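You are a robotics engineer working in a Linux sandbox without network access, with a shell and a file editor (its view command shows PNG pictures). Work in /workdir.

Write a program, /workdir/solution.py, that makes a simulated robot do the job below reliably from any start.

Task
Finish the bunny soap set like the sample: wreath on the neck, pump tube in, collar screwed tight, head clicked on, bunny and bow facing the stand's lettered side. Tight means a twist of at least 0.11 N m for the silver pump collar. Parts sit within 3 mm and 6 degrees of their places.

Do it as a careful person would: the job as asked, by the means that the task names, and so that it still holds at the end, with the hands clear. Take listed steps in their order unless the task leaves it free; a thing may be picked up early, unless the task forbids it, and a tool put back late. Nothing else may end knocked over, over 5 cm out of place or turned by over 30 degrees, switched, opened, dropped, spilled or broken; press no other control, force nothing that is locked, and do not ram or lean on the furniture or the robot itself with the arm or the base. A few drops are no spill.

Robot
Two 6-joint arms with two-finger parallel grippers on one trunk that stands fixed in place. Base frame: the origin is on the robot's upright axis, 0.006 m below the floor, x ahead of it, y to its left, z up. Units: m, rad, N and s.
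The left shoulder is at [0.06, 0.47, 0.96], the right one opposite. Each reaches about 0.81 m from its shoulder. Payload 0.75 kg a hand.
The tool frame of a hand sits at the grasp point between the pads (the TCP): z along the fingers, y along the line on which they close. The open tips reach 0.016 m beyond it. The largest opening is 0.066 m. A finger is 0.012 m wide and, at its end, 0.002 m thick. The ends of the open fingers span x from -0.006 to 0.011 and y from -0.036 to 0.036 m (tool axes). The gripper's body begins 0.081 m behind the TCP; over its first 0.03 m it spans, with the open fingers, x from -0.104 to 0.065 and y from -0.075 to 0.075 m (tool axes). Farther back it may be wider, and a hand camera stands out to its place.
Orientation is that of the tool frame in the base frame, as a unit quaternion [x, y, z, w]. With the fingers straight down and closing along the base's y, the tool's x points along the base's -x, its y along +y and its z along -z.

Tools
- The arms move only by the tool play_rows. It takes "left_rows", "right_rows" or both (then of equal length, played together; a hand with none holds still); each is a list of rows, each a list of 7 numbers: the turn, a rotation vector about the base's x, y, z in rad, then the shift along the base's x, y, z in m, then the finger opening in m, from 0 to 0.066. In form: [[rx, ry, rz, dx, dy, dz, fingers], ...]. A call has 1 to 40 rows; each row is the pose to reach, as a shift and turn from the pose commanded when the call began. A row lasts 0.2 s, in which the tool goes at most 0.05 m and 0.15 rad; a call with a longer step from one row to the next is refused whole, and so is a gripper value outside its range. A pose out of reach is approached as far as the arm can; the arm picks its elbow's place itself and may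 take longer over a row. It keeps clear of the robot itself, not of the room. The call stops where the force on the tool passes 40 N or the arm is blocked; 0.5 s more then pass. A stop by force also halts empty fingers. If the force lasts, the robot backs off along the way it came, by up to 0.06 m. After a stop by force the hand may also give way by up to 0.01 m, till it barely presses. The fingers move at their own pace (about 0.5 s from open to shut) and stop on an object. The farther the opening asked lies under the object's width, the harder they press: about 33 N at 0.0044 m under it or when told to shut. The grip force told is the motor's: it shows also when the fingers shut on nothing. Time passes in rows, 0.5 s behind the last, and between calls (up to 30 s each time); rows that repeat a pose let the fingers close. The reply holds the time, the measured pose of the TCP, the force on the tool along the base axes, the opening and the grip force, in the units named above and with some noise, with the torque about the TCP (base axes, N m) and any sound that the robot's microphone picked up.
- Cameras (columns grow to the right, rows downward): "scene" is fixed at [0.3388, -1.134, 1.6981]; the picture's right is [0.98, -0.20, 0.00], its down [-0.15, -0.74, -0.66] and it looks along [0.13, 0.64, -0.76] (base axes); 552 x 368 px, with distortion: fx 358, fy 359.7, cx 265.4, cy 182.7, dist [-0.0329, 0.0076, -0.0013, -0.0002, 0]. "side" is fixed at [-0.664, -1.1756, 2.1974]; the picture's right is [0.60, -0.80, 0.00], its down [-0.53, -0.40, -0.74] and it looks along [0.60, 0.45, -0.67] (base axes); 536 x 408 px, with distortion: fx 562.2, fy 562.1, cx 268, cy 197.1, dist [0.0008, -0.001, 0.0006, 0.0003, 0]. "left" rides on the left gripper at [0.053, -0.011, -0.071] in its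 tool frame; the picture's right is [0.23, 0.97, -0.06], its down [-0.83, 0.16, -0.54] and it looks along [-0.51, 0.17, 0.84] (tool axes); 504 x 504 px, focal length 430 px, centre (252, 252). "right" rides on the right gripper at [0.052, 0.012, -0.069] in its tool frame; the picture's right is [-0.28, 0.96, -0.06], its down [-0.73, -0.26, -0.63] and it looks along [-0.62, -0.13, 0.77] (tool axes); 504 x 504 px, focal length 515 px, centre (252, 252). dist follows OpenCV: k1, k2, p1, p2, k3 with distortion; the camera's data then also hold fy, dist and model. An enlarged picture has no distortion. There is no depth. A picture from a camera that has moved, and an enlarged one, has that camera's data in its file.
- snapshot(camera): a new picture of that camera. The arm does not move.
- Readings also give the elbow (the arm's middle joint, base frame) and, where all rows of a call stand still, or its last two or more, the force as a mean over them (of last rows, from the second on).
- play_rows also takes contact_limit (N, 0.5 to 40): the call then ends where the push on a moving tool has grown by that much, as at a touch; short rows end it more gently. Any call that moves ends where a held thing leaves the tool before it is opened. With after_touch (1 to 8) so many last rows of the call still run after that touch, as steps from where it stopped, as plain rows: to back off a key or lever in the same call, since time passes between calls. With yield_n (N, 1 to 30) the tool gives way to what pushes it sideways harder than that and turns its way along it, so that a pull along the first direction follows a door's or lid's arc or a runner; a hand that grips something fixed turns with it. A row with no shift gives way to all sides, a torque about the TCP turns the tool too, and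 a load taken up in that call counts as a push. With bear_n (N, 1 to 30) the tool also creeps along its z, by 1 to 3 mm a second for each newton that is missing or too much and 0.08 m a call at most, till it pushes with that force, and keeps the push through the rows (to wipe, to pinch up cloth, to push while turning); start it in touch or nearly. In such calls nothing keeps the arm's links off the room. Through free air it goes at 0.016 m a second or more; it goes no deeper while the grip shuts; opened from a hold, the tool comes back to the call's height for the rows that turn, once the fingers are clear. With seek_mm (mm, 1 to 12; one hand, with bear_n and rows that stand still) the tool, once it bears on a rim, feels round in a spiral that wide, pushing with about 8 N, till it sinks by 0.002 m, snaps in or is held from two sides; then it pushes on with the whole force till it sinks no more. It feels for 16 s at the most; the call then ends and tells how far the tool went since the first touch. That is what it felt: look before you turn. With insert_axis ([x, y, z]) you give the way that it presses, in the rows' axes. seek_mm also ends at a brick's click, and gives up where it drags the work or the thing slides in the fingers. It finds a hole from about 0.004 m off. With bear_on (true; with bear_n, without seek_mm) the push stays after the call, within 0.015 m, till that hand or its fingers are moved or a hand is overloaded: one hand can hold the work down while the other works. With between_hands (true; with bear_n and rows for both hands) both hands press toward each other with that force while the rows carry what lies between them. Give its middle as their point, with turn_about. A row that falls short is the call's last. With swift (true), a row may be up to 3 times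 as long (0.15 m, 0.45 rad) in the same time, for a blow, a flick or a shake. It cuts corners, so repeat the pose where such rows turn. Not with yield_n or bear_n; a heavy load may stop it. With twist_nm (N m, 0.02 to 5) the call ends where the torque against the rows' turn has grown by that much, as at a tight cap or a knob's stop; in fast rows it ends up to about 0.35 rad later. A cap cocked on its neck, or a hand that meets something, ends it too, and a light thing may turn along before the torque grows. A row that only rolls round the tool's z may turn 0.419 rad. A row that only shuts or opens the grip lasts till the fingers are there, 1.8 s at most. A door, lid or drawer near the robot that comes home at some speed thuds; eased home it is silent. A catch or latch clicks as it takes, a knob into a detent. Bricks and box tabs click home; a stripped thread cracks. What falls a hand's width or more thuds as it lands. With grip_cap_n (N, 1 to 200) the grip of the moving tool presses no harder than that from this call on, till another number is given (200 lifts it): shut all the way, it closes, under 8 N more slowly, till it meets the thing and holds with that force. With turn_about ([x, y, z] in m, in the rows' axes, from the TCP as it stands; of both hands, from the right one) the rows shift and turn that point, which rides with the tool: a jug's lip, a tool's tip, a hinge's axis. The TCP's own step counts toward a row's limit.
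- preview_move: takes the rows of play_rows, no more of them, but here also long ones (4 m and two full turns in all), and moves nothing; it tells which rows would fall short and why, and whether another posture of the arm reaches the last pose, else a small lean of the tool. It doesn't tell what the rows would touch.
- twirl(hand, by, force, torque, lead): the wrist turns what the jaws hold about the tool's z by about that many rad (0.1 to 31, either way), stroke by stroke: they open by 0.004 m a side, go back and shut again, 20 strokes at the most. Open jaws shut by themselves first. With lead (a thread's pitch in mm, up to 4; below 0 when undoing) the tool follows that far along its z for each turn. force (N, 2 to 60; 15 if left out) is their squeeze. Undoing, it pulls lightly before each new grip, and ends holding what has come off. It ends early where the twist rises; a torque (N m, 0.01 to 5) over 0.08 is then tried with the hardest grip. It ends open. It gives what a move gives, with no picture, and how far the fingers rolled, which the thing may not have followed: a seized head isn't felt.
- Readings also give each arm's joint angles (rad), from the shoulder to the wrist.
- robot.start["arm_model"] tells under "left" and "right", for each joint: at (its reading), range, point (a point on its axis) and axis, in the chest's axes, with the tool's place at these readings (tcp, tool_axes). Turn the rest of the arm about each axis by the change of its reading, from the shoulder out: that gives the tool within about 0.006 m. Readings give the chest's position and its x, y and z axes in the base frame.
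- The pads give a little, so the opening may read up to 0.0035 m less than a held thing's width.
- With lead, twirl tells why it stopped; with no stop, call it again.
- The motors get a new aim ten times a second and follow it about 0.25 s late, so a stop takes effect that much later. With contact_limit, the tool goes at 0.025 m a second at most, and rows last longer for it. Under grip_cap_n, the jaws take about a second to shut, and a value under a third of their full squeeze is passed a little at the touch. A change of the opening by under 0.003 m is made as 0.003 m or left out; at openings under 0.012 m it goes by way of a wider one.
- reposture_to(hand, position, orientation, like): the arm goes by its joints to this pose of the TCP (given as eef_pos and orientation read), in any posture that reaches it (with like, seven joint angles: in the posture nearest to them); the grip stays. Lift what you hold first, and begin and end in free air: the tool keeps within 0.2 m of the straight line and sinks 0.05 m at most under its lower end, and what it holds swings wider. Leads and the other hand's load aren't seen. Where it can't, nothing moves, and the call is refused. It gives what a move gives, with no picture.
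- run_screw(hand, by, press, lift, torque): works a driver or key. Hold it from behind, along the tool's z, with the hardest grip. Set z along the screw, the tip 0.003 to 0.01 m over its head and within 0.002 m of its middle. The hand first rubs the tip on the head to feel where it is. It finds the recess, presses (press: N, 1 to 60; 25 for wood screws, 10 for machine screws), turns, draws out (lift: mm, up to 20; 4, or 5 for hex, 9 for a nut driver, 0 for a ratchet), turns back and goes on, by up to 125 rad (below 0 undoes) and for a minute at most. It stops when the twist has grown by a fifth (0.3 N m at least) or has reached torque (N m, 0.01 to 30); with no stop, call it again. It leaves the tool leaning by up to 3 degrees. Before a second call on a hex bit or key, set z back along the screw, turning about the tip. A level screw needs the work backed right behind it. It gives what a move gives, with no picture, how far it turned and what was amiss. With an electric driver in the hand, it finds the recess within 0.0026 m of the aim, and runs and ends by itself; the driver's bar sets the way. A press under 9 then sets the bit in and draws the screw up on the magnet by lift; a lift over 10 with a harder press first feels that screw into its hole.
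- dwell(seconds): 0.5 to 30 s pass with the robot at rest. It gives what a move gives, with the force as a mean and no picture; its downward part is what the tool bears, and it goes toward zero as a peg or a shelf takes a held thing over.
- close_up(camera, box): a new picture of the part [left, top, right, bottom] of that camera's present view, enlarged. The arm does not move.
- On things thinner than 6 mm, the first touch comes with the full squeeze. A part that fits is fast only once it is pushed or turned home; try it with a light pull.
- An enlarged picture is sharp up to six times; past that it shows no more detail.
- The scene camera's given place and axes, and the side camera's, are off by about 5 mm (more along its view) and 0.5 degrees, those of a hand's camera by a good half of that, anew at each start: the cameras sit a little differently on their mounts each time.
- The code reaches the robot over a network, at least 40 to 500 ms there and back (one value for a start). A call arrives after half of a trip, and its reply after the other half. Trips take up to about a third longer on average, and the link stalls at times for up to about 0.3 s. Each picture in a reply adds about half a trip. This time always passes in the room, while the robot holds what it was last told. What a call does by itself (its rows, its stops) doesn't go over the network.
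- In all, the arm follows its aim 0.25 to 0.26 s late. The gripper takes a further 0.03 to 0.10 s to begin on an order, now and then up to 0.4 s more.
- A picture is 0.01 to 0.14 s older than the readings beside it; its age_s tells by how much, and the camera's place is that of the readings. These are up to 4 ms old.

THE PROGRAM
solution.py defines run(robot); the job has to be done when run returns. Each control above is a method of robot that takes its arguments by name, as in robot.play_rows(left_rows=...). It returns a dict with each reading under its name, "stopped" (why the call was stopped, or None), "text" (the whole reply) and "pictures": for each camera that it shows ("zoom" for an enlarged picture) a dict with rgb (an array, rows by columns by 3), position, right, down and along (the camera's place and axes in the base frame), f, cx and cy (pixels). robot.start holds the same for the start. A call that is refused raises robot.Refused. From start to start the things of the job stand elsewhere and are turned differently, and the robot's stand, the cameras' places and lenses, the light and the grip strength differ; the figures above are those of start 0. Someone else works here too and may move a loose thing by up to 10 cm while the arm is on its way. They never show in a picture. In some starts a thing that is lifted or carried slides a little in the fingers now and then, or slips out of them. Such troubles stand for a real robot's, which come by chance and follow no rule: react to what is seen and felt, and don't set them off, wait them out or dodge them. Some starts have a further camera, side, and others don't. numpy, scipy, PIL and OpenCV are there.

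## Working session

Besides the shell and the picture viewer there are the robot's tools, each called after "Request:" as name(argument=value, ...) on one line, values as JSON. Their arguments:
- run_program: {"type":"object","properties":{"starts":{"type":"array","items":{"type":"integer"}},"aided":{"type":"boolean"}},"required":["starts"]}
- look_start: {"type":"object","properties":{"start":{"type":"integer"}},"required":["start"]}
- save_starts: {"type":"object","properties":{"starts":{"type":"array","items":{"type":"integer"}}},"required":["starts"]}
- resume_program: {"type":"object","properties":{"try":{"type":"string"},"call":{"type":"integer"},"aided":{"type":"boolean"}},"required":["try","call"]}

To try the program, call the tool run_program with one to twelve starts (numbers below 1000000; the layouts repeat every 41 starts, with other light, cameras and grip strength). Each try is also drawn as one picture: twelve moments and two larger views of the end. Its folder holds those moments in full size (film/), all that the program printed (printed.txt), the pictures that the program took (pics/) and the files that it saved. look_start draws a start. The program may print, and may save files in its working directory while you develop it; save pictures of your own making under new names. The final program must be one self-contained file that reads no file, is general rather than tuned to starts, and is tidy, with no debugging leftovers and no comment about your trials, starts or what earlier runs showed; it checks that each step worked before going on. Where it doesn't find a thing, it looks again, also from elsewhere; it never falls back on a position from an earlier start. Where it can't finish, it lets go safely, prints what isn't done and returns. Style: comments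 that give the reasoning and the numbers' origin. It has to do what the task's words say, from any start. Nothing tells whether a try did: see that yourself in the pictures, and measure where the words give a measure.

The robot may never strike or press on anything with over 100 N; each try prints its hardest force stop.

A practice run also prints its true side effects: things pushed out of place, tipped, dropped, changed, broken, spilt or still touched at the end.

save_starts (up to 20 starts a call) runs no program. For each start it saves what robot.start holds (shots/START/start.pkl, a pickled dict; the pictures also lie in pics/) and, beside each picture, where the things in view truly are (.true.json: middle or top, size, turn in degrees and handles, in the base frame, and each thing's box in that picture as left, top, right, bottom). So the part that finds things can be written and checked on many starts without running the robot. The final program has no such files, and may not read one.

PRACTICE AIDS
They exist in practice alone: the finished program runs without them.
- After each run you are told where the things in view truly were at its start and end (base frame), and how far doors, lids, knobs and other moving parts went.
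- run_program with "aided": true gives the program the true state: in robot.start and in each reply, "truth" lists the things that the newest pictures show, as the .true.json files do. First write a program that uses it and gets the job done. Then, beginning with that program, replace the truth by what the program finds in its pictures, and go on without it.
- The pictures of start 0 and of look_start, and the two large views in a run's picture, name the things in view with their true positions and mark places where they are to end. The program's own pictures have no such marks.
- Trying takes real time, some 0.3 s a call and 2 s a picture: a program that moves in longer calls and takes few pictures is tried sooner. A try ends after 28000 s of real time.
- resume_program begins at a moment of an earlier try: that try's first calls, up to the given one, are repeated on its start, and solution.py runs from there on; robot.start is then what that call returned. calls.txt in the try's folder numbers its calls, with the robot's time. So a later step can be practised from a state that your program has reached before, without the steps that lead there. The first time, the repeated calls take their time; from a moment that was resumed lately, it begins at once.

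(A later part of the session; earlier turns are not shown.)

```bash
cd /workdir && sed -n 1,330p src/i_job.py
```

```text
# ----------------------------------------------------------------------------------------------
# The job
# ----------------------------------------------------------------------------------------------

TURNS = {'wreath': ALL_ROUND, 'tube': ALL_ROUND, 'collar': ALL_ROUND, 'soap': (0, 12)}
JOLT = spread(6, 10, 3, 3)  # of a part that slides in the fingers or tumbles from them
SWAY = spread(4, 0, 2, 2)  # of one whose turn is seen better in another picture
NUDGE = spread(2, 10, .8, .8)  # of one within the play of its seat
THREAD = 3.  # nominal mm a turn
TIGHT = .26  # N m: the 0.11 asked for, and as much again and more for the friction in the reading


class Job:
    def __init__(self, robot):
        self.robot, self.belief = robot, Belief(robot.start)
        self.eyes = Eyes(robot, self.belief)
        self.arms = {side: Arm(robot, self.belief, side) for side in SIGN}
        self.planner = Planner(self.belief, self.eyes, self.arms)
        self.scout = Scout(self.belief, self.eyes, self.arms, self.planner)
        self.held = None  # the Move with which a hand holds its load
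        self.worker = None  # the side that screws and clicks
        self.front_known = False  # the bottle's outline doesn't tell where the bunny is
        self.rests = {'collar': 119.3, 'head': 157.}  # their heights on thread and stem, till they are fast

    # -- Taking a part from here to there --

    def seat(self, name):
        belief, (onto, (x, y, z)) = self.belief, SEATS[name]

        def at():
            place = np.array([x, y, self.rests.get(name, z)]) * belief.mm
            if name in ('bow', 'head'):  # these go over the tube, which has some play in the neck
                place[:2] = moved(belief.between(onto, 'tube'), UP * (place[2] - NECK_TOP * belief.mm))[:2]
            return belief.where(onto) @ pose(place)

        return Target(onto, at, TURNS.get(name, (0,)))

    def check(self, side, name, shift=.7):
        """Makes sure that a thing still stands where it did, give or take `shift` mm. Returns what
        was seen of it and of all that is on it."""
        family = self.belief.family(name)
        self.belief.loosen(name, spread(0, 1, shift, 0))
        for rider in family[1:]:
            self.belief.loosen(rider, spread(.2, 1, .25, .1))
        # In a posture unlike those before, the camera may be farther off than the belief allows for.
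        jolt = [(name, spread(0, 0, 3, 0)), (side + ' flex', spread(.4, .4, 4, 5))]
        seen = self.eyes.look(side, *family, jolts=[jolt])
        if not seen:
            raise Lost(name)
        return seen

    def check_load(self, arm):
        """Sees how a part lies in the fingers; if not as it did, it may have slid."""
        name = arm.load
        self.belief.loosen(name, spread(1, 1, .3, .3))
        self.eyes.look(arm.side, *self.belief.family(name)[::-1], jolts=[[(name, JOLT)]])
        if not self.holds(arm):
            raise Trouble(f'the {name} has slipped')

    def holds(self, arm):
        """The opening reads up to 3.5 mm under the width."""
        return -6 * MM < arm.posture.opening - self.planner.width(arm.load, self.held.heading) < 3 * MM

    def hover(self, arm, at, height, look, point=TIPS, within=.7 * MM):
        """Brings the tool exactly over at(), coming from above and looking on the way."""
        for extra in (7 * MM, 0):
            if arm.pose[2, 3] - at()[2, 3] > height + 2 * extra or not extra:
                arm.glide(raised(at(), height + extra))
        look()
        arm.trim(raised(at(), arm.pose[2, 3] - at()[2, 3]), point, within)

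    def grasp(self, arm, name, move):
        belief, gate, force = self.belief, self.planner.gate(name), self.planner.grip(name).force

        def at():
            return belief.where(name) @ self.planner.grasp(name, move.heading, move.pitch)

        def look():
            if self.eyes.share(self.eyes.frame(arm.side, arm.opening), name) > .15:
                self.check(arm.side, name)

        self.planner.failed.append((name, move))
        arm.fingers(self.planner.opening(name, move.heading))
        self.scout.go(arm, raised(at(), gate + .02))
        look()
        self.hover(arm, at, gate, look, within=(.5 if name == 'wreath' else .8) * MM)
        if arm.sink(at()) > 4 * MM:
            raise Trouble(f'the fingers did not get round the {name}')
        for cap in sorted({6, force}):  # a weak grip closes slowly, and doesn't jolt loose parts
            arm.fingers(0, grip_cap_n=cap)
        belief.hand_over(name, arm.side, spread(1.5, 3, 1, .7))
        self.held = move
        if not self.holds(arm):
            raise Trouble(f'the fingers missed the {name}')
        self.planner.failed.pop()

    def pick(self, arm, name, move):
        self.grasp(arm, name, move)
        arm.glide(raised(arm.pose, self.planner.lift(name)))
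        self.check_load(arm)

    def place(self, arm, name, target, turn):
        belief, onto = self.belief, target.onto
        watcher = arm.side

        def at():
            return target.at() @ about_z(HEADINGS[turn]) @ belief.between(name, arm.side)

        def fetch_watcher():
            return self.scout.view(target.at()[:3, 3] + UP * (.02 if onto == 'stand' else -.005),
                                   belief.family(onto) + belief.family(name), 55 * DEG, distance=.2)

        def look():
            nonlocal watcher
            self.check_load(arm)
            if onto and watcher == arm.side:
                try:
                    return self.check(watcher, onto)
                except Lost:  # the load may hide it
                    watcher = fetch_watcher()
            if onto:
                self.check(watcher, onto)
                self.eyes.look(watcher, name, jolts=[[(name, SWAY)]])
                self.eyes.look(arm.side, *belief.family(onto))

        self.scout.go(arm, raised(at(), self.planner.lift(name)))
        if onto and name == 'bottle':  # its belly hides its foot from the hand that carries it
            watcher = fetch_watcher()
        look()
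        for height, within in GATES[name] if onto else [(7, 3)]:
            for _ in range(4):
                self.hover(arm, at, height * belief.mm, look, belief.between(arm.side, name)[:3, 3], within * MM)
                if arm.sink(raised(at(), max(height - 13, 0) * belief.mm)) < 3 * MM:
                    break
                arm.glide(raised(arm.pose, .02))
            else:
                raise Trouble(f'the {name} does not go in')
        if arm.sink(at()) > 3 * MM:
            raise Trouble(f'the {name} sticks short of its place')
        return self.release(arm, onto)

    def release(self, arm, onto):
        """Lets go, and looks where the part has settled. True if it shows."""
        belief, name = self.belief, arm.load
        if onto:
            belief.loosen(onto, spread(0, 1, 1.5, 0))  # it gives way as a part goes in
            belief.hand_over(name, onto, spread(1.5, 2, 1, 1.5))
        else:
            belief.stand_on_table(name)
        opening, self.held = self.planner.opening(name, self.held.heading), None
        arm.fingers(opening)
        arm.glide(raised(arm.pose, self.planner.gate(name) + .012))
        jolt = [(name, SWAY if name == 'bottle' else JOLT)]
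        seen = self.eyes.look(arm.side, *belief.family(onto or name), jolts=[jolt])
        return any(part in seen for part in belief.family(name))

    def bring(self, name, target):
        """Takes a part to a target, by way of the table if need be. True if it is seen there."""
        for _ in range(3):
            move, stop = self.planner.choose(name, target, self.held)
            arm = self.arms[move.side]
            if not self.held:
                self.pick(arm, name, move)
            seen = self.place(arm, name, stop, move.turn)
            if stop is target:
                return seen
        raise Trouble(f'the {name} does not get to its place')

    def error(self, name, fast=False):
        """How far a part is from where it should be by now, or once it is fast: mm, and degrees."""
        onto, (x, y, z) = SEATS[name]
        T = self.belief.between(onto, name)
        turn = wrap(yaw_of(T), 2 * np.pi / len(TURNS.get(name, (0,)))) * (TURNS.get(name) is not ALL_ROUND)
        height = np.clip(T[2, 3] / self.belief.mm, z, z if fast else self.rests.get(name, z))
        return norm(T[:3, 3] - np.array([x, y, height]) * self.belief.mm) / MM, np.hypot(tilt_of(T), turn) / DEG

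    def sits(self, name):
        """Within the task's 3 mm and 6 degrees, less what a turn may be misjudged by: up to 2 degrees
        for the bunny. What has caught on thread or stem stays: lifting it would lift the bottle."""
        if self.belief.parent[name] != SEATS[name][0]:
            return False
        shift, turn = self.error(name)
        return shift < 5 if name in self.rests else shift < 3 and turn < (4 if name == 'bottle' else 5.5)

    def inspect(self, name, test=None, slant=55 * DEG):
        """Looks at a part that has been put on, from one side after another, till it is clearly seen
        to sit, or to pass another test. Returns whether it does."""
        belief, onto, test, best = self.belief, self.belief.parent[name], test or self.sits, 0
        for azimuth in (None, -np.pi / 2, np.pi / 2):
            side = self.scout.view(belief.where(name)[:3, 3] + UP * .01, belief.family(onto), slant, azimuth)
            if not best:
                belief.loosen(name, spread(2, 1 if name == 'bottle' else 3, 1.5, 2))
            seen = self.check(side, onto)
            if name in ('bow', 'head'):  # they can turn on the tube, the loose bow all the way round
                swung = name == 'bow' and max(best, seen.get(name, 0)) < Eyes.CLEAR
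                jolts = [[(name, NUDGE, turn)] for turn in (HEADINGS if swung else [0])]
                seen.update(self.eyes.look(side, name, jolts=jolts))
            best = max(best, *(seen.get(part, 0) for part in belief.family(name)))
            if best > Eyes.CLEAR and test(name):
                break
        if not best:
            raise Lost(name)
        return test(name)

    def askew(self, name):
        """The turn that the bow or the head lacks to the bottle and, once that is on it, the stand."""
        belief = self.belief
        turns = [yaw_of(belief.between(name, other)) for other in ('bottle', belief.parent['bottle']) if other]
        return np.mean(np.unwrap(turns))

    def faces_front(self, name, within):
        """Judged from above: from the side, a turn looks much like a tilt."""
        return self.inspect(name, lambda part: abs(self.askew(part)) < within * DEG, 15 * DEG)

    def put_on(self, name):
        if self.sits(name):
            return
        if not self.held:
            if name not in TURNS:
                self.find_front()
            clearing = self.planner.clearing(name, self.seat(name))
            if clearing:
                self.bring(*clearing)
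        if not (self.bring(name, self.seat(name)) and self.sits(name) or self.inspect(name)):
            raise Trouble('the {} sits {:.1f} mm and {:.0f} degrees off'.format(name, *self.error(name)))

    # -- The other steps --

    def make_room(self):
        """The hand nearer to the tube works from above; the bottle goes where the other can hold it."""
        tube = self.belief.where('tube')[:3, 3]
        self.worker = min(SIGN, key=lambda side: norm(tube - SHOULDER[side]))
        place = self.planner.bench(self.worker)[0]
        if place is not None:
            self.bring('bottle', self.planner.on_table(place, turns=ALL_ROUND))

    def made_fast(self, name):
        del self.rests[name]
        self.planner.handle = name

    def above(self, name, height, roll=0.):
        """The worker's tool on a part's axis, the fingers' ends at that height, the wrist rolled."""
        place = moved(self.belief.where(name), UP * height * self.belief.mm)
        return pose(place + UP * TIPS[2]) @ leaning(self.arms[self.worker].heading(place) - roll, 0)

    def hold_bottle(self, helper):
        belief, heading = self.belief, self.planner.bench(self.worker)[1]

        def at(back):
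            return self.planner.side_hold(belief.where('bottle')[:3, 3], heading) @ pose(-UP * back)

        self.arms[self.worker].park()
        helper.fingers(WIDEST)
        helper.bend_wrist(-1)
        helper.travel(at(.07))
        for back in (.05, .03):
            self.check(helper.side, 'bottle')
            helper.glide(at(back))
        self.check(helper.side, 'bottle')
        for back in (.018, .008, 0, 0):
            helper.glide(at(back))
        helper.fingers(0, grip_cap_n=20)
        belief.loosen('bottle', spread(0, 2, 1.5, 0))
        if helper.posture.opening < 46 * belief.mm:  # the belly is 55 wide there
            raise Trouble('the helping hand missed the bottle')

    def stroke(self, arm):
        """Turns the gripped collar as far as the wrist goes. True once it is tight."""
        def room():
            return HIGHEST[5] - SIGN[arm.side] * arm.q[5]

        arm.press(4)  # for the thread to catch
        arm.roll(.04, .02)
        idle = min(arm.posture.torque[2], .1)
        while room() > .4:
            # Slow rows, because the stop comes a quarter of a second late and the seat is hard.
            if arm.roll(min(room() - .3, 2.7), .07, THREAD * self.belief.mm, twist_nm=.1)['stopped']:
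                twists = []
                for _ in range(14):
                    arm.roll(.015)
                    twists.append(arm.posture.torque[2] - idle)
                    if np.mean(twists[-2:]) > TIGHT:
                        arm.roll(-.035)  # lets the wrist's spring unwind
                        return True
        return False

    def screw(self):
        belief, arm, helper = self.belief, self.arms[self.worker], self.arms[OTHER[self.worker]]
        self.hold_bottle(helper)

        def at():
            return self.above('collar', GRIPS['collar'].tips, -2.75)

        arm.fingers(self.planner.opening('collar') + 2 * LEEWAY)
        arm.travel(raised(at(), .055))
        self.check(arm.side, 'bottle')
        for _ in range(5):
            self.hover(arm, at, .012, lambda: self.check(arm.side, 'bottle'), UP * TIPS[2], .5 * MM)
            arm.sink(at())
            free = arm.bias
            arm.fingers(0, grip_cap_n=HARD)
            tight = self.stroke(arm)
            arm.send([arm.q], arm.bias if tight else free)
            arm.fingers(self.planner.opening('collar') + 2 * LEEWAY)
            arm.glide(raised(arm.pose, .055 if tight else .022))
            belief.loosen('collar', spread(1, 0, .5, 3))
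            belief.loosen('tube', spread(1, 0, .7, .3))
            belief.loosen('wreath', spread(0, 5, .3, 0))
            self.check(arm.side, 'bottle', 1.5)
            if tight:
                break
            arm.roll(SIGN[arm.side] * (arm.solve(at()) - arm.q)[5])
        self.let_go(helper)
        self.check(arm.side, 'bottle', 1.5)
        if not tight or self.error('collar', fast=True)[0] > 2.5:
            raise Trouble('the collar does not run down its thread')
        self.made_fast('collar')

    def find_bunny(self, azimuths=None):
        """Looks at the belly toward one azimuth after another, or else face to face, until the
        bunny shows. Once the bow is on, it and all else turn with the bottle."""
        belief = self.belief
        for azimuth in azimuths or [yaw_of(belief.where('bottle')) / DEG + 90]:
            side = self.scout.view((belief.where('bottle') @ belief.up(85))[:3, 3], belief.family('bottle'),
                                   70 * DEG, azimuth * DEG)
            self.check(side, 'bottle')
            angle = self.eyes.bunny(self.eyes.close_up(side, 'bottle'))
            if angle is not None:
```

```bash
cd /workdir && sed -n 330,490p src/i_job.py; cat src/g_plan.py
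```

```text
            if angle is not None:
                belief.turn_axes('bottle', angle, [] if belief.parent['bow'] == 'bottle' else belief.riders('bottle'))
                return True
        return False

    def find_front(self):
        """Measured anew each time, since the light bottle may turn as a part goes on."""
        belief = self.belief
        if not (self.front_known or self.find_bunny([0, -75, 75, -150, 150]) or belief.parent['bow']):
            T = belief.where('bottle')
            self.bring('bottle', self.planner.on_table(T[:3, 3], yaw_of(T), range(9, 16)))  # about face
            raise Trouble('the bunny does not show')
        self.find_bunny()
        self.front_known = True
        if belief.parent['head']:  # the hand that carries the bottle sees little but the spout
            self.faces_front('head', 6)

    def click(self):
        """Presses the head home with the shut fingers' ends: held by its sides, it would slide."""
        belief, arm = self.belief, self.arms[self.worker]

        def at():
            return self.above('head', 17.7) @ pose(-TIPS * [1, 0, 0])

        self.scout.go(arm, raised(at(), .025))
        self.check(arm.side, 'bottle')
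        arm.fingers(.006)
        self.hover(arm, at, .006, lambda: self.check(arm.side, 'bottle'))
        arm.sink(at())
        free, top = arm.bias, at()
        for _ in range(16):
            if arm.press(2.5, top).get('heard') or arm.posture.force[2] > 33:
                break
        sunk = top[2, 3] - arm.pose[2, 3]
        arm.send([arm.q] * 2, free)
        arm.glide(raised(arm.pose, .025))
        belief.put('head', 'bottle', lambda: raised(belief.between('bottle', 'head'), -sunk))
        if not self.inspect('head', lambda name: self.error(name, fast=True)[0] < 2.5):
            raise Trouble('the head has not clicked on')
        self.made_fast('head')

    def straighten_bow(self):
        """Under the head it can't be taken off any more; it is turned just clear of the collar.
        False if that can't be done: beyond 35 degrees a finger would meet the spout."""
        belief = self.belief
        move = self.planner.carry('bow', 0, self.planner.costs('bow', belief.where('bow')), (0,))
        if move.cost == np.inf or abs(self.askew('bow')) > 35 * DEG:
            return False
        arm = self.arms[move.side]
        try:
            self.grasp(arm, 'bow', move)
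            arm.glide(raised(arm.pose, 2 * MM))
            for _ in range(2):
                self.check_load(arm)
                arm.glide(belief.where('bow') @ about_z(self.askew('bow')) @ belief.between('bow', arm.side))
        finally:
            if self.held:
                self.release(arm, 'bottle')
        return True

    def look_over(self):
        """While the bottle was carried, loose parts may have shifted and it may have turned."""
        for _ in range(3):
            self.find_bunny()
            for name in ('bottle', 'soap'):
                self.inspect(name)
                self.put_on(name)
            if self.faces_front('bow', 4) or not self.straighten_bow():
                break
        self.faces_front('head', 5)
        wrong = [name for name in SEATS if not (self.sits(name) or self.inspect(name))]
        if wrong:
            raise Trouble('out of place: ' + ', '.join(wrong))

    # -- When something goes wrong --

    def let_go(self, arm):
        """The helping hand opens and draws back the way it came."""
        arm.fingers(WIDEST)
        arm.glide(arm.pose @ pose(-UP * .07))

    def withdraw(self, arm):
        """Out from between the things: straight up, as far as the arm goes."""
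        if arm.bent < 0:
            return self.let_go(arm)
        if not arm.load and arm.opening == 0:
            arm.fingers(arm.posture.opening + 3 * LEEWAY)
        for height in np.arange(self.belief.table + .3 - arm.pose[2, 3], .01, -.02):
            if arm.reaches(raised(arm.pose, height), .1) is not None:
                return arm.glide(raised(arm.pose, height), step=.015)

    def recover(self, trouble):
        """Gets the hands clear, and marks what has to be looked for."""
        belief, lost = self.belief, {trouble.name} if isinstance(trouble, Lost) else set()
        if 'tube' in lost and belief.parent['tube'] is None:
            lost.add('holder')
        for arm in self.arms.values():
            if arm.load and not self.holds(arm):
                lost.add(arm.load)
                self.scout.dropped.add(arm.load)
                belief.stand_on_table(arm.load)
                self.held = None
        for way in (self.withdraw, Arm.park):
            for arm in sorted(self.arms.values(), key=lambda arm: -arm.pose[2, 3]):
                self.try_to(f'{arm.side} hand clear', lambda: way(arm))
        for name in lost:
            self.scout.lose(name)
        self.front_known &= 'bottle' not in lost

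    def set_down(self):
        """Puts what a hand still holds on the freest place of the table that it can reach."""
        name = self.arms[self.held.side].load
        places, room = self.planner.spots(name)
        for place in places[np.argsort(-room)[::15]]:
            target = self.planner.on_table(place, turns=ALL_ROUND)
            if not isinstance(self.try_to(f'{name} set down', lambda: self.bring(name, target)), NoWay):
                break

    def try_to(self, title, action):
        """Returns the trouble, if there was any."""
        try:
            action()
        except (Trouble, self.robot.Refused) as trouble:
            print(f'{title}: {trouble}')
            return trouble.with_traceback(None)  # which would keep its pictures alive

    def attempt(self, title, step):
        for _ in range(5):
            trouble = self.try_to(title, self.scout.find) or self.try_to(title, step)
            if not trouble:
                return True
            self.recover(trouble)
        return False

    def steps(self):
        return [
            ('wreath on the neck', lambda: self.put_on('wreath')),
            ('bottle within both hands\' reach', self.make_room),
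            ('pump tube in', lambda: self.put_on('tube')),
            ('collar on', lambda: self.put_on('collar')),
            ('collar screwed tight', self.screw),
            ('bow on', lambda: self.put_on('bow')),
            ('head on', lambda: self.put_on('head')),
            ('head clicked', self.click),
            ('soap on the stand', lambda: self.put_on('soap')),
            ('bottle on the stand', lambda: self.put_on('bottle')),
            ('all parts in their places', self.look_over),
        ]

    def run(self):
        steps = self.steps()
        while steps and self.attempt(*steps[0]):
            steps.pop(0)
        if self.held:
            self.set_down()
        self.recover(None)
        print('Not done: ' + ', '.join(title for title, _ in steps) if steps else 'The soap set is finished.')


def run(robot):
    Job(robot).run()


# ----------------------------------------------------------------------------------------------
# Choosing grasps, places and viewpoints
# ----------------------------------------------------------------------------------------------

HEADINGS = np.arange(24) * 15 * DEG
PITCHES = np.arange(-4, 6) * 12 * DEG  # the hand leans toward its camera (+) or away from it
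ALL_ROUND = range(24)

# Height of the fingers' ends and of what they pass on the way down (nominal mm), squeeze (N), and the
# width between the pads for each of the HEADINGS at which loops and spout are out of the way.
Grip = namedtuple('Grip', 'tips top force widths')
GRIPS = {
    'wreath': Grip(1, 12, 8, dict.fromkeys(ALL_ROUND, 58.4)),
    'tube': Grip(5, 37, 12, dict.fromkeys(ALL_ROUND, 14.8)),
    'collar': Grip(5, 16, 15, dict.fromkeys(ALL_ROUND, 33.3)),
    'bow': Grip(2, 14, 8, {6: 23, 18: 23, 0: 29.3, 12: 29.3}),
    'head': Grip(5, 18, 15, dict.fromkeys((23, 0, 1, 11, 12, 13), 22)),
    'soap': Grip(10, 20, 6, {0: 35.4, 12: 35.4, 6: 50, 18: 50}),
    'bottle': Grip(116.5, NECK_TOP, 30, dict.fromkeys(ALL_ROUND, 25.2)),
}
HARD = 200  # the grip_cap_n that lifts the cap
STOPOVER = 3  # the cost of setting a part down on its way
LEEWAY = 3.5 * MM  # between an open finger and the part

# Heights over its place (nominal mm) at which a part is about to meet a rim, 5 mm before it does,
# and how well it has to be centred there (mm).
GATES = {'wreath': [(27, .4)], 'tube': [(122, 1.5), (36, .5)], 'collar': [(49, 1.5), (13, .4)],
         'bow': [(38, 1.5), (16, .4)], 'head': [(11, .3)], 'soap': [(12, .4)], 'bottle': [(11, .4)]}

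# Where a part is to go: on what, at which pose (a function, as the belief keeps improving), and
# by which of the HEADINGS it may be turned from that.
Target = namedtuple('Target', 'onto at turns')
Move = namedtuple('Move', 'cost side heading pitch turn')


def leaning(heading, pitch):
    return about_z(heading) @ about_y(-pitch) @ DOWN


class Planner:
    """Rates the ways to do a step. A cost of 1 is about as bad as a hand that leans by 30 degrees."""

    def __init__(self, belief, eyes, arms):
        self.belief, self.eyes, self.arms = belief, eyes, arms
        self.failed = []  # (part, Move) that did not work out
        self.handle = 'bottle'  # the topmost part that is fast on the bottle

    def grip(self, name):
        if name == 'bow' and self.belief.parent['head']:  # the spout bars one side
            return GRIPS[name]._replace(widths={heading: GRIPS[name].widths[heading] for heading in (0, 12)})
        if name != 'bottle' or self.handle == 'bottle':
            return GRIPS[name]
        grip, height = GRIPS[self.handle], SEATS[self.handle][1][2]
        return grip._replace(tips=grip.tips + height, top=max(grip.top + height, 163), force=HARD)

    def width(self, name, heading):
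        return self.grip(name).widths[heading] * self.belief.mm

    def opening(self, name, heading=0):
        return min(self.width(name, heading) + 2 * LEEWAY, WIDEST)

    def lift(self, name):
        return max(GATES[name][0][0] * self.belief.mm + .01, self.gate(name) + .02)

    def gate(self, name):
        """How far over their grasp the fingers are 5 mm clear of the part."""
        return (self.grip(name).top - self.grip(name).tips) * self.belief.mm + 5 * MM

    def grasp(self, name, heading, pitch):
        """The tool's pose in the part's axes: the middle of the pads' ends on the part's axis."""
        G = leaning(HEADINGS[heading], PITCHES[pitch]) @ pose(-np.array([3.2, 0, 14]) * MM)
        lowest = moved(G, np.array(finger(1, 0, 16)) * MM)[:, 2].min()
        middle = -3.1 if name == 'bow' and heading in (0, 12) else 0  # between ring and knot
        return pose(np.array([0, middle, self.grip(name).tips]) * self.belief.mm - UP * lowest) @ G

    def side_hold(self, place, heading):
        """Round the belly. Any lower, and the camera would sweep the table; any higher or steeper,
        and the bracket would be in the way of the hand that screws."""
        return pose(place) @ self.belief.up(76) @ leaning(heading, 80 * DEG) @ pose(-np.array([3.2, 0, 12]) * MM)

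    def strain(self, obstacles, poses, points, bent=1):
        """The cost of working between these poses: of little room, and of joints near their ends."""
        qs = [self.arms[obstacles.side].reaches(T, bent=bent) for T in poses]
        if any(q is None for q in qs) or np.ptp(qs, axis=0).max() > 1.5:
            return np.inf
        gaps = np.min([obstacles.gaps(T, q, points) for T, q in zip(poses, qs)], 0)
        angles = np.array(qs) * [1, 1, 1, 1, bent, 1]
        near_end = np.maximum(1 - np.minimum(angles - LOWEST, HIGHEST - angles).min(0) / .25, 0)
        near_end[2] += max(1.05 - angles[:, 2].min(), 0) * 2  # a nearly straight elbow moves in jerks
        return np.sum(8 * np.exp(-gaps / (4 * MM))) + np.sum(near_end ** 2) if gaps.min() > -MM else np.inf

    def costs(self, name, T, turns=(0,)):
        """Of each turn, arm, heading and pitch, with the part at the pose T and turned so."""
        costs, known = np.full((len(turns), 2, len(HEADINGS), len(PITCHES)), np.inf), {}
        for k, side in enumerate(SIGN):
            obstacles = Obstacles(self.belief, side, self.belief.family(name), alone=True)
            for (n, turn), (heading, width) in itertools.product(enumerate(turns), self.grip(name).widths.items()):
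                alike = side, (turn + heading) % len(HEADINGS), width
                if alike not in known:
                    points = hand_points(self.opening(name, heading))
                    tools = [T @ about_z(HEADINGS[turn]) @ self.grasp(name, heading, pitch)
                             for pitch in range(len(PITCHES))]
                    known[alike] = [self.strain(obstacles, [A, raised(A, self.lift(name))], points) for A in tools]
                costs[n, k, heading] = known[alike]
        return costs

    def blindness(self, name):
        """The cost, by arm and pitch, of what lies under the fingers being out of the picture."""
        under = UP * (self.gate(name) + (.003 if name == 'bottle' else .012))
        points = TIPS + np.array([under @ about_y(-pitch)[:3, :3] for pitch in PITCHES])
        pixels = [self.eyes.frame(side, 0).pixels(moved(inv(self.belief.mount(side)), points)) for side in SIGN]
        return np.maximum(20 - np.min(pixels, -1), 0) / 30

    def carry(self, name, here, there, turns):
        """The best Move from the costs where the part is to the costs of the turns where it goes."""
        widths = np.array([self.grip(name).widths.get(heading, np.inf) for heading in ALL_ROUND])
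        own = (PITCHES / (30 * DEG)) ** 2 + 2 * (widths > widths.min())[:, None]
        if name == 'bow':  # leaning toward the front, the fingers would crush the loops
            own[np.outer(np.sin(HEADINGS), PITCHES) > .01] = np.inf
        total = here + own + self.blindness(name)[:, None] + there
        for move in [move for part, move in self.failed if part == name]:
            total[:, list(SIGN).index(move.side), move.heading, move.pitch] += 3
        turn, side, heading, pitch = np.unravel_index(total.argmin(), total.shape)
        return Move(total.min(), list(SIGN)[side], heading, pitch, turns[turn])

    def on_table(self, place, yaw=0., turns=(0,)):
        return Target(None, lambda: pose((*place[:2], self.belief.table), (0, 0, yaw)), turns)

    def spots(self, name):
        """Free places on the table for a part, and the room that it has at each."""
        belief = self.belief
        grid = np.mgrid[.2:.6:.01, -.4:.4:.01].reshape(2, -1).T
        places = np.c_[grid, np.full(len(grid), belief.table)]
        places = places[outside(ConvexHull(belief.ground), places) < -.01]
        obstacles = Obstacles(belief, 'left', belief.family(name))
        room = np.min([obstacles.distances(places + UP * height).min(0) for height in (.003, .04)], 0)
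        room -= BULK[name][name == 'bottle'][3] * belief.mm
        return places[room > .005], room[room > .005]

    def choose(self, name, target, held=None):
        """The next Move toward a target, and where it ends: at the target, or on the table for the
        other hand or another grasp to take over. `held` is the Move with which a hand holds it."""
        belief = self.belief
        if held:
            here = np.full((2, len(HEADINGS), len(PITCHES)), np.inf)
            here[list(SIGN).index(held.side), held.heading, held.pitch] = 0
        else:
            here = self.costs(name, belief.where(name))[0]
        there = self.costs(name, target.at(), target.turns)
        move = self.carry(name, here, there, target.turns)
        best = move.cost, move, target
        if move.cost > here.min() + there.min() + STOPOVER and name != 'tube':  # the tube doesn't stand by itself
            best = min([best, *self.stopovers(name, here, there, target.turns)], key=lambda option: option[0])
        if best[0] == np.inf:
            raise NoWay(f'no way to take the {name} to its place')
        return best[1:]

    def stopovers(self, name, here, there, turns):
        """The likeliest places for setting a part down on its way, as (cost, first Move, Target)."""
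        belief = self.belief
        places, room = self.spots(name)
        sides = [list(SIGN)[costs.min((1, 2)).argmin()] for costs in (here, there.min(0))]
        far = [np.maximum(norm((places - SHOULDER[side])[:, :2], axis=1) - .53, 0) for side in sides]
        promise = sum(far) / .04 + 4 * np.exp(-room / .012) + norm(places - belief.where(name)[:3, 3], axis=1)
        obstacles = Obstacles(belief, 'left', belief.family(name))
        for _ in range(8):
            if not np.isfinite(promise).any():
                return
            place = places[promise.argmin()]
            promise[norm(places - place, axis=1) < .025] = np.inf
            spot = self.costs(name, pose(place), ALL_ROUND)
            for turn in ALL_ROUND:
                target = self.on_table(place, turns=(turn,))
                gap = obstacles.distances(moved(pose(place, UP * HEADINGS[turn]), bulk_points(name) * belief.mm)).min()
                first = self.carry(name, here, spot[[turn]], target.turns)
                second = self.carry(name, spot[turn], there, turns)
                if gap > 4 * MM:
                    yield STOPOVER + first.cost + second.cost + 8 * np.exp(-gap / (4 * MM)), first, target

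    def cost(self, name, target):
        try:
            return self.choose(name, target)[0].cost
        except NoWay:
            return np.inf

    def clearing(self, name, target):
        """If the hands can hardly get at a part: the neighbour that should make way, and a Target for
        it. The bottle can't be carried between bow and head: the loops cover the collar."""
        belief, place = self.belief, self.belief.where(name)[:3, 3]

        def cost_with(other, T):
            state = belief.save()
            belief.put(other, None, lambda: T)
            cost = self.cost(name, target)
            belief.restore(state)
            return cost + STOPOVER

        if self.costs(name, belief.where(name)).min() < STOPOVER:
            return None
        now = self.cost(name, target)
        loose = [other for other in GRIPS if belief.parent[other] is None and other not in (name, 'tube')
                 and (other, name) != ('bottle', 'head')]
        for other in sorted(loose, key=lambda other: norm(belief.where(other)[:3, 3] - place))[:3]:
            if cost_with(other, pose(UP * 2)) < now:
                places, room = self.spots(other)
                promise = np.minimum(room, .03) + .2 * np.minimum(norm(places - place, axis=1), .15)
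                for spot in places[np.argsort(-promise)[:80:10]]:
                    aside = self.on_table(spot, yaw_of(belief.where(other)))
                    if cost_with(other, aside.at()) + self.cost(other, aside) < now:
                        return other, aside
        return None

    def bench(self, side):
        """Where the bottle should stand for this hand to work on it from straight above while the
        other holds it, and from which heading that one comes. The place is None if it can stay."""
        belief = self.belief
        ignore = belief.family('bottle') + ['tube', 'collar']  # these will be on the bottle by then
        above, beside = (Obstacles(belief, s, ignore, alone=True) for s in (side, OTHER[side]))
        points = hand_points(WIDEST)

        def rated(place):
            tools = [pose(place) @ leaning(self.arms[side].heading(place) + turn, 0) for turn in (-2.4, -.8, .8, 2.4)]
            cost = max(self.strain(above, [belief.up(z) @ T for z in (136, 205)], points) for T in tools)
            headings = self.arms[OTHER[side]].heading(place) + np.arange(-5, 6) * .14
            if cost == np.inf:
                return cost, None
            holds = [self.side_hold(place, heading) for heading in headings]
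            costs = [self.strain(beside, [T @ pose(-UP * back) for back in (0, .035, .07)], points, -1) for T in holds]
            costs += abs(headings - headings.mean())
            return cost + costs.min(), headings[costs.argmin()]

        best = (*rated(belief.where('bottle')[:3, 3]), None)
        if best[0] > 4 and belief.parent['tube'] != 'bottle':
            for place, room in zip(*self.spots('bottle')):
                extra = 4 + 8 * np.exp(-room / (5 * MM))
                if extra < best[0]:
                    cost, heading = rated(place)
                    best = min(best, (cost + extra, heading, place), key=lambda option: option[0])
        if best[0] == np.inf:
            raise NoWay('no place where both hands can get at the bottle')
        return best[2], best[1]

    def viewpoints(self, point, ignore, slant, azimuth=None, distance=.17):
        """(Arm, pose) from which a free hand's camera sees a point between its open fingers, the
        best first: looking `slant` away from straight down and, if given, toward `azimuth`."""
        options = []
        for arm in [arm for arm in self.arms.values() if not arm.load]:
            eye = self.belief.mount(arm.side)[:3, 3]
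            ray = unit(TIPS - eye)
            obstacles = Obstacles(self.belief, arm.side, alone=not self.arms[OTHER[arm.side]].load)
            for heading, pitch, farther in itertools.product(HEADINGS, PITCHES, (1, 1.4, 2)):
                T = pose(point) @ leaning(heading, pitch) @ pose(-eye - ray * distance * farther)
                q, along = arm.reaches(T, bent=1), T[:3, :3] @ ray
                if q is not None:
                    toward = np.arctan2(along[1], along[0]) if azimuth is None else azimuth
                    cost = 4 * norm(along - leaning(toward, slant)[:3, 2]) + farther + .15 * norm(q - arm.q)
                    options.append((cost, arm, obstacles, T, q, moved(T, eye)))
        things, points = Obstacles(self.belief, 'left', ignore), hand_points(WIDEST)
        for _, arm, obstacles, T, q, eye in sorted(options, key=lambda option: option[0]):
            sight = np.linspace(point, eye, 25)
            past_hand = obstacles.other.query(sight)[0]  # the other hand may be at work right by the point
            if (things.distances(sight[4:]).min() > .012 and past_hand.min() > min(.035, .6 * past_hand[0])
                    and obstacles.gaps(T, q, points).min() > .025 and moved(T, TIPS)[2] > self.belief.table + .04):
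                yield arm, T
```

```bash
cd /workdir && cat src/b_parts.py; cat mm.sh; cat t21.py; cat y3.py; cat ed.py; cat sl.py
```

```text
# ----------------------------------------------------------------------------------------------
# The parts of this kind of set. The measures are photogrammetric, in mm at nominal size; one
# common factor, found in the pictures, gives the size of the set at hand.
# ----------------------------------------------------------------------------------------------

BELLY = smooth([(18.2, 18), (23.1, 26), (26.3, 34), (28.8, 42), (29.35, 50), (28.7, 62), (27.4, 75),
                (26.6, 86)])
ROSE = Turned([(1.5, 3.3), (3.6, 4.2), (5, 5.7), (5.5, 7.6), (5, 9.4), (3.6, 10.9), (1.5, 11.8)])
# The bunny's outline on the unrolled belly: mm round from the front, and height.
BUNNY = np.array([(-10.4, 53), (-8.4, 54.4), (-6, 54.8), (-7.6, 59.4), (-8, 64.8), (-11, 66), (-11.6, 68.4),
                  (-10, 73), (-7.4, 76.4), (-7.8, 79.4), (-10.6, 81.2), (-9.8, 83.8), (-5.8, 85.4),
                  (0, 84.6), (2.6, 87.8), (7, 89), (4.6, 85), (10.4, 83.8), (8.6, 82), (1.4, 81.4),
                  (1.8, 75.4), (5.6, 69.4), (8.6, 64.4), (9.2, 58.4), (11.2, 56), (9.4, 52.8), (0.6, 52),
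                  (-10.4, 53)])
BOTTLE_RECESS, SOAP_RECESS = -32.7, 33.3  # along the stand
STAND_TOP, PLINTH, NECK_TOP, HOLDER_TOP = 16., 22., 126., 120.
# As in the sample: what each part sits on, and where on it.
SEATS = {'wreath': ('bottle', (0, 0, 104)), 'tube': ('bottle', (0, 0, NECK_TOP)),
         'collar': ('bottle', (0, 0, 114.9)), 'bow': ('bottle', (0, 0, 130.9)),
         'head': ('bottle', (0, 0, 151.5)), 'soap': ('stand', (SOAP_RECESS, 0, 8.8)),
         'bottle': ('stand', (BOTTLE_RECESS, 0, 9.2))}


def on_belly(around, z):
    r, angle = np.interp(z, BELLY[:, 1], BELLY[:, 0]), around / 29
    return np.stack([r * np.sin(angle), -r * np.cos(angle), z], -1)


def bow_loop(side, inner_z, outer_z):
    t = np.linspace(.15, np.pi - .15, 17)
    out = np.sin(t)
    return np.c_[side * 21.05 * out, -14 - .9 * out + 6.66 * np.cos(t) * out ** .87,
                 inner_z + (outer_z - inner_z) * out]


SHAPES = {
    'bottle': Shape(
        [(Turned(smooth([(19.8, 0), (21.8, 1.5), (22.2, 4), (21.7, 7), (20.7, 10), (18, 16)])), 1),
         (Turned(BELLY), 1),
         (Turned(smooth([(24, 88), (27.1, 91), (28.1, 94), (27.1, 97), (23.2, 100), (15.3, 103)])), 1),
         (Turned([(12.6, 103.7), (12.6, NECK_TOP)], bore=10.4), 1)],
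        [(ring(12.6, NECK_TOP), .5), (ring(10.4, NECK_TOP), 1.5)]),
    'wreath': Shape(
        [(Turned([(26.5, 0), (26.5, 2)], bore=13.65), 0)]
        + [(Placed(ROSE, about_z(k * 40 * DEG) @ pose((23.74, 0, 0))), .5) for k in range(9)],
        [(ring(13.65, 2), 1), (ring(13.65, 0), .3)]),
    'tube': Shape(
        [(Turned([(12.2, 0), (12.2, 2)]), 1), (Turned([(7.4, 2), (7.4, 14.5), (5.85, 16)]), .5),
         (Turned([(3.8, 16), (3.8, 36), (2.75, 37)]), 1), (Turned([(7, -28), (7, 0)]), .3),
         (Turned([(2.5, -114), (2.5, -28)]), 1)],
        [(ring(12.2, 2), .3), (ring(7.4, 14.5), .3), (ring(3.8, 36), .3)]),
    'collar': Shape(
        [(Turned([(16.56, 0), (16.56, 14.8), (15.34, 16)], bore=8), .3)],
        [(ring(8, 16), 1), (ring(15.34, 16), 1), (ring(16.56, 14.8), .3)]),
    'bow': Shape(
        [(Turned([(11.56, 0), (11.56, 9)], bore=8.1), 1)]
        + [(Hull(bow_loop(side, 8.7, 14), bow_loop(side, 4.4, .1)), .7) for side in (-1, 1)],
        [(ring(8.1, 9), 1), (ring(11.56, 9), 1)] + [(bow_loop(side, 8.7, 14), .5) for side in (-1, 1)]),
    'head': Shape(
        [(Turned([(11.1, 0), (11.1, 15.3), (9.5, 17.7)]), .2),
         (Placed(Turned([(2.65, 10), (2.65, 34.1)]), pose((0, 0, 14.85), (0, 93 * DEG, 0))), .6),
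         (Placed(Turned([(2.5, 0), (2.5, 8.3)]), pose((38.2, 0, 8.55), (0, -41 * DEG, 0))), .6)],
        [(ring(9.5, 17.7), 1)]),
    'soap': Shape(
        [(Turned(smooth([(20, 0), (23.7, 1.5), (25.1, 4), (25, 10), (25.1, 16), (22.9, 18.5), (22, 20)]),
                 oval=.709), 1)],
        [(ring(22, 20, ry=15.6), .3)]),
    'stand': Shape(
        [(Block(70.15, 38.15, 0, STAND_TOP, 12.4), .5)],
        [(rounded(70.15, 38.15, 12.4, STAND_TOP), 1), (ring(23.3, STAND_TOP, BOTTLE_RECESS), 1),
         (ring(26.5, STAND_TOP, SOAP_RECESS, ry=19.6), 1)]),
    'holder': Shape(
        [(Block(20.1, 20.1, 4, HOLDER_TOP, .3), 1), (Block(34, 34, 0, 3.2, .3), .3)],
        [(rounded(20.1, 20.1, .3, HOLDER_TOP), .5)]),
}
SHAPES['sample'] = Shape.joined(
    (Shape([(Block(75, 42.5, 0, PLINTH), .5)], [(rounded(75, 42.5, 1, PLINTH), .5)]), pose()),
    (SHAPES['stand'], pose((0, 0, PLINTH))), (SHAPES['soap'], pose((SOAP_RECESS, 0, 31))),
    (SHAPES['bottle'], pose((BOTTLE_RECESS, 0, 31.7))),
    *[(SHAPES[name], pose((BOTTLE_RECESS, 0, 31.7)) @ pose(SEATS[name][1]))
      for name in ('wreath', 'collar', 'bow', 'head')])


def drum(r, bottom, top, x=0.):
    return x, 0, r, r, r, bottom, top


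# The room that each thing takes, for keeping clear of it. Boxes with rounded corners:
# middle x, y, half length, half width, corner radius, bottom, top.
BULK = {
    'bottle': [drum(22.2, 0, 26), drum(29.3, 26, 101), drum(12.6, 101, NECK_TOP)],
    'wreath': [drum(29.5, 0, 12)],
    'tube': [drum(12.2, 0, 2), drum(7.4, -30, 16), drum(3.8, -114, 37)],
    'collar': [drum(16.7, 0, 16)],
    'bow': [drum(11.6, 0, 9), (0, -14.5, 21, 4, 4, 0, 14)],
    'head': [drum(11.1, 0, 18), (22, 0, 19, 3, 3, 10, 18)],
    'soap': [(0, 0, 25, 17.7, 17.7, 0, 20)],
    'stand': [(0, 0, 70, 38, 12, 0, STAND_TOP)],
    'holder': [(0, 0, 20, 20, 1, 0, HOLDER_TOP), (0, 0, 34, 34, 1, 0, 4)],
    'sample': [(0, 0, 75, 43, 1, 0, 38), (33, 0, 25, 18, 18, 0, 51), drum(30, 0, 177, -33),
               (-18, 0, 27, 12, 12, 0, 201)],
}

TIPS = np.array([3.6, 0, 16]) * MM  # midway between the fingers' ends, in the tool's axes


def finger(side, opening, z, extra=0.):
    """A finger's cross-section at the tool's z (mm): a wedge, 10 by 1.5 mm at its tip."""
    back = (16 - z) / 30
    return [(x, side * (opening / MM / 2 + y), z)
            for x in (-1.4 - 10.5 * back - extra, 8.6 + 5.7 * back + extra)
            for y in (2.9 * back - extra, 1.5 + min(13.8 * back, 22) + extra)]


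def finger_shape(opening):
    """The outer 30 mm of both fingers. Their roots only serve to hide the cut."""
    return Shape([(Hull(finger(side, opening, a, extra), finger(side, opening, b, extra)), weight)
                  for side in (-1, 1) for a, b, extra, weight in [(16, -14, 0, 1), (-13, -40, 1, 0)]])
#!/bin/bash
( python3 mock2.py $(seq $1 2 $2) & python3 mock2.py $(seq $(($1+1)) 2 $2); wait ) 2>&1 | grep -v "^[a-z ']*:" | sort -n
# bottle-to-stand step from checkpoints with random bottle yaws, in the mock: tilt of the load on the way
import sys;args=sys.argv[1:];sys.argv=sys.argv[:1]
exec(open('mock2.py').read())
def say(*a):
    if a[1:2]==('choose',): out.append(a[4].split()[0][1:])
op=Arm.plan
def p(s,goal):
    legs=op(s,goal)
    if s.load:
        G=s.belief.between(s.side,s.load);out.append('T%d/%d'%(max(tilt_of(s.belief.base(s.side)@forward(s.side,q+s.belief[s.side+' joints'])@G)/DEG for l in legs for q,_ in l),sum(map(len,legs))))
    return legs
Arm.plan=p
cps=sorted(glob.glob('runs/03[023]_*/cp_bottle_on*'))[int(args[0])::2]
for cp in cps:
  for k in range(4):
    out=[];d=pickle.load(open(cp,'rb'));m=Mock(0);m.start=d['start'];m.T={h:Posture(m.start,h).read for h in SIGN}
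    job=restore(m,cp,Job);B=job.belief;m.T={h:forward(h,a.aim) for h,a in job.arms.items()};B.read(m.reply());job.rests={};B.put('bottle',None,lambda:B.where('bottle')@about_z(k*np.pi/2))
    try: job.put_on('bottle')
    except Trouble as e: out.append('FAIL '+str(e))
    if any(o[0]=='F' or o[0]=='T' and int(o[1:].split('/')[0])>3 for o in out) or len(args)>1: print(cp.split('/')[1],k,*out,flush=True)
print(len(cps)*4)
@harness
def run(robot):
    job = Job(robot); job.run()
    if robot.start.get('truth'):
        robot.snapshot(camera='scene')
        try: job.eyes.take(job.scout.view(job.belief.where('bottle')[:3, 3] + UP * .09, list(SEARCH), 50 * DEG, distance=.25))
        except Trouble: pass
        tell(*SEATS, 'stand')
import glob
def F(f): return glob.glob(f'/workdir/src/{f}_*.py')[0] if len(f)==1 else f
def sub(f,a,b,n=1):
    f=F(f);s=open(f).read();assert s.count(a)==n or (n==0 and a in s),(f,a,s.count(a));open(f,'w').write(s.replace(a,b))
def cut(f,a,b,new):
    """replace from a up to (not including) b; b=None: to the end"""
    f=F(f);s=open(f).read();assert s.count(a)==1,(f,a,s.count(a));i=s.index(a);j=len(s) if b is None else s.index(b,i+1);open(f,'w').write(s[:i]+new+s[j:])
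# all runs: slips and the lifts
import glob,re,collections
L=collections.Counter()
for f in sorted(glob.glob('runs/0[23]*/dev.txt')):
    run=f.split('/')[1]
    if int(run[:3])<25: continue
    part=None;n0=0;k=collections.Counter()
    for l in open(f):
        m=re.match(r'(\d+) > grasp \(\w+ (\w+) (\S+)',l) or re.match(r'(\d+) > pick \(\w+ (\w+) (\S+)',l)
        if m: part=m[2];mv=m[3];L[part]+=1;k['all']+=1
        if 'grip_cap_n' in l: n0=int(l.split()[0]);g=l.split(' o ')[1][:30]
        if 'recover' in l and ('slipped' in l or 'left the tool' in l): print(run,part,'grasp no',k['all'],mv,'calls after grip',int(l.split()[0])-n0,g.split('{')[0],l.split('(')[1][:25].strip())
print(L)
```

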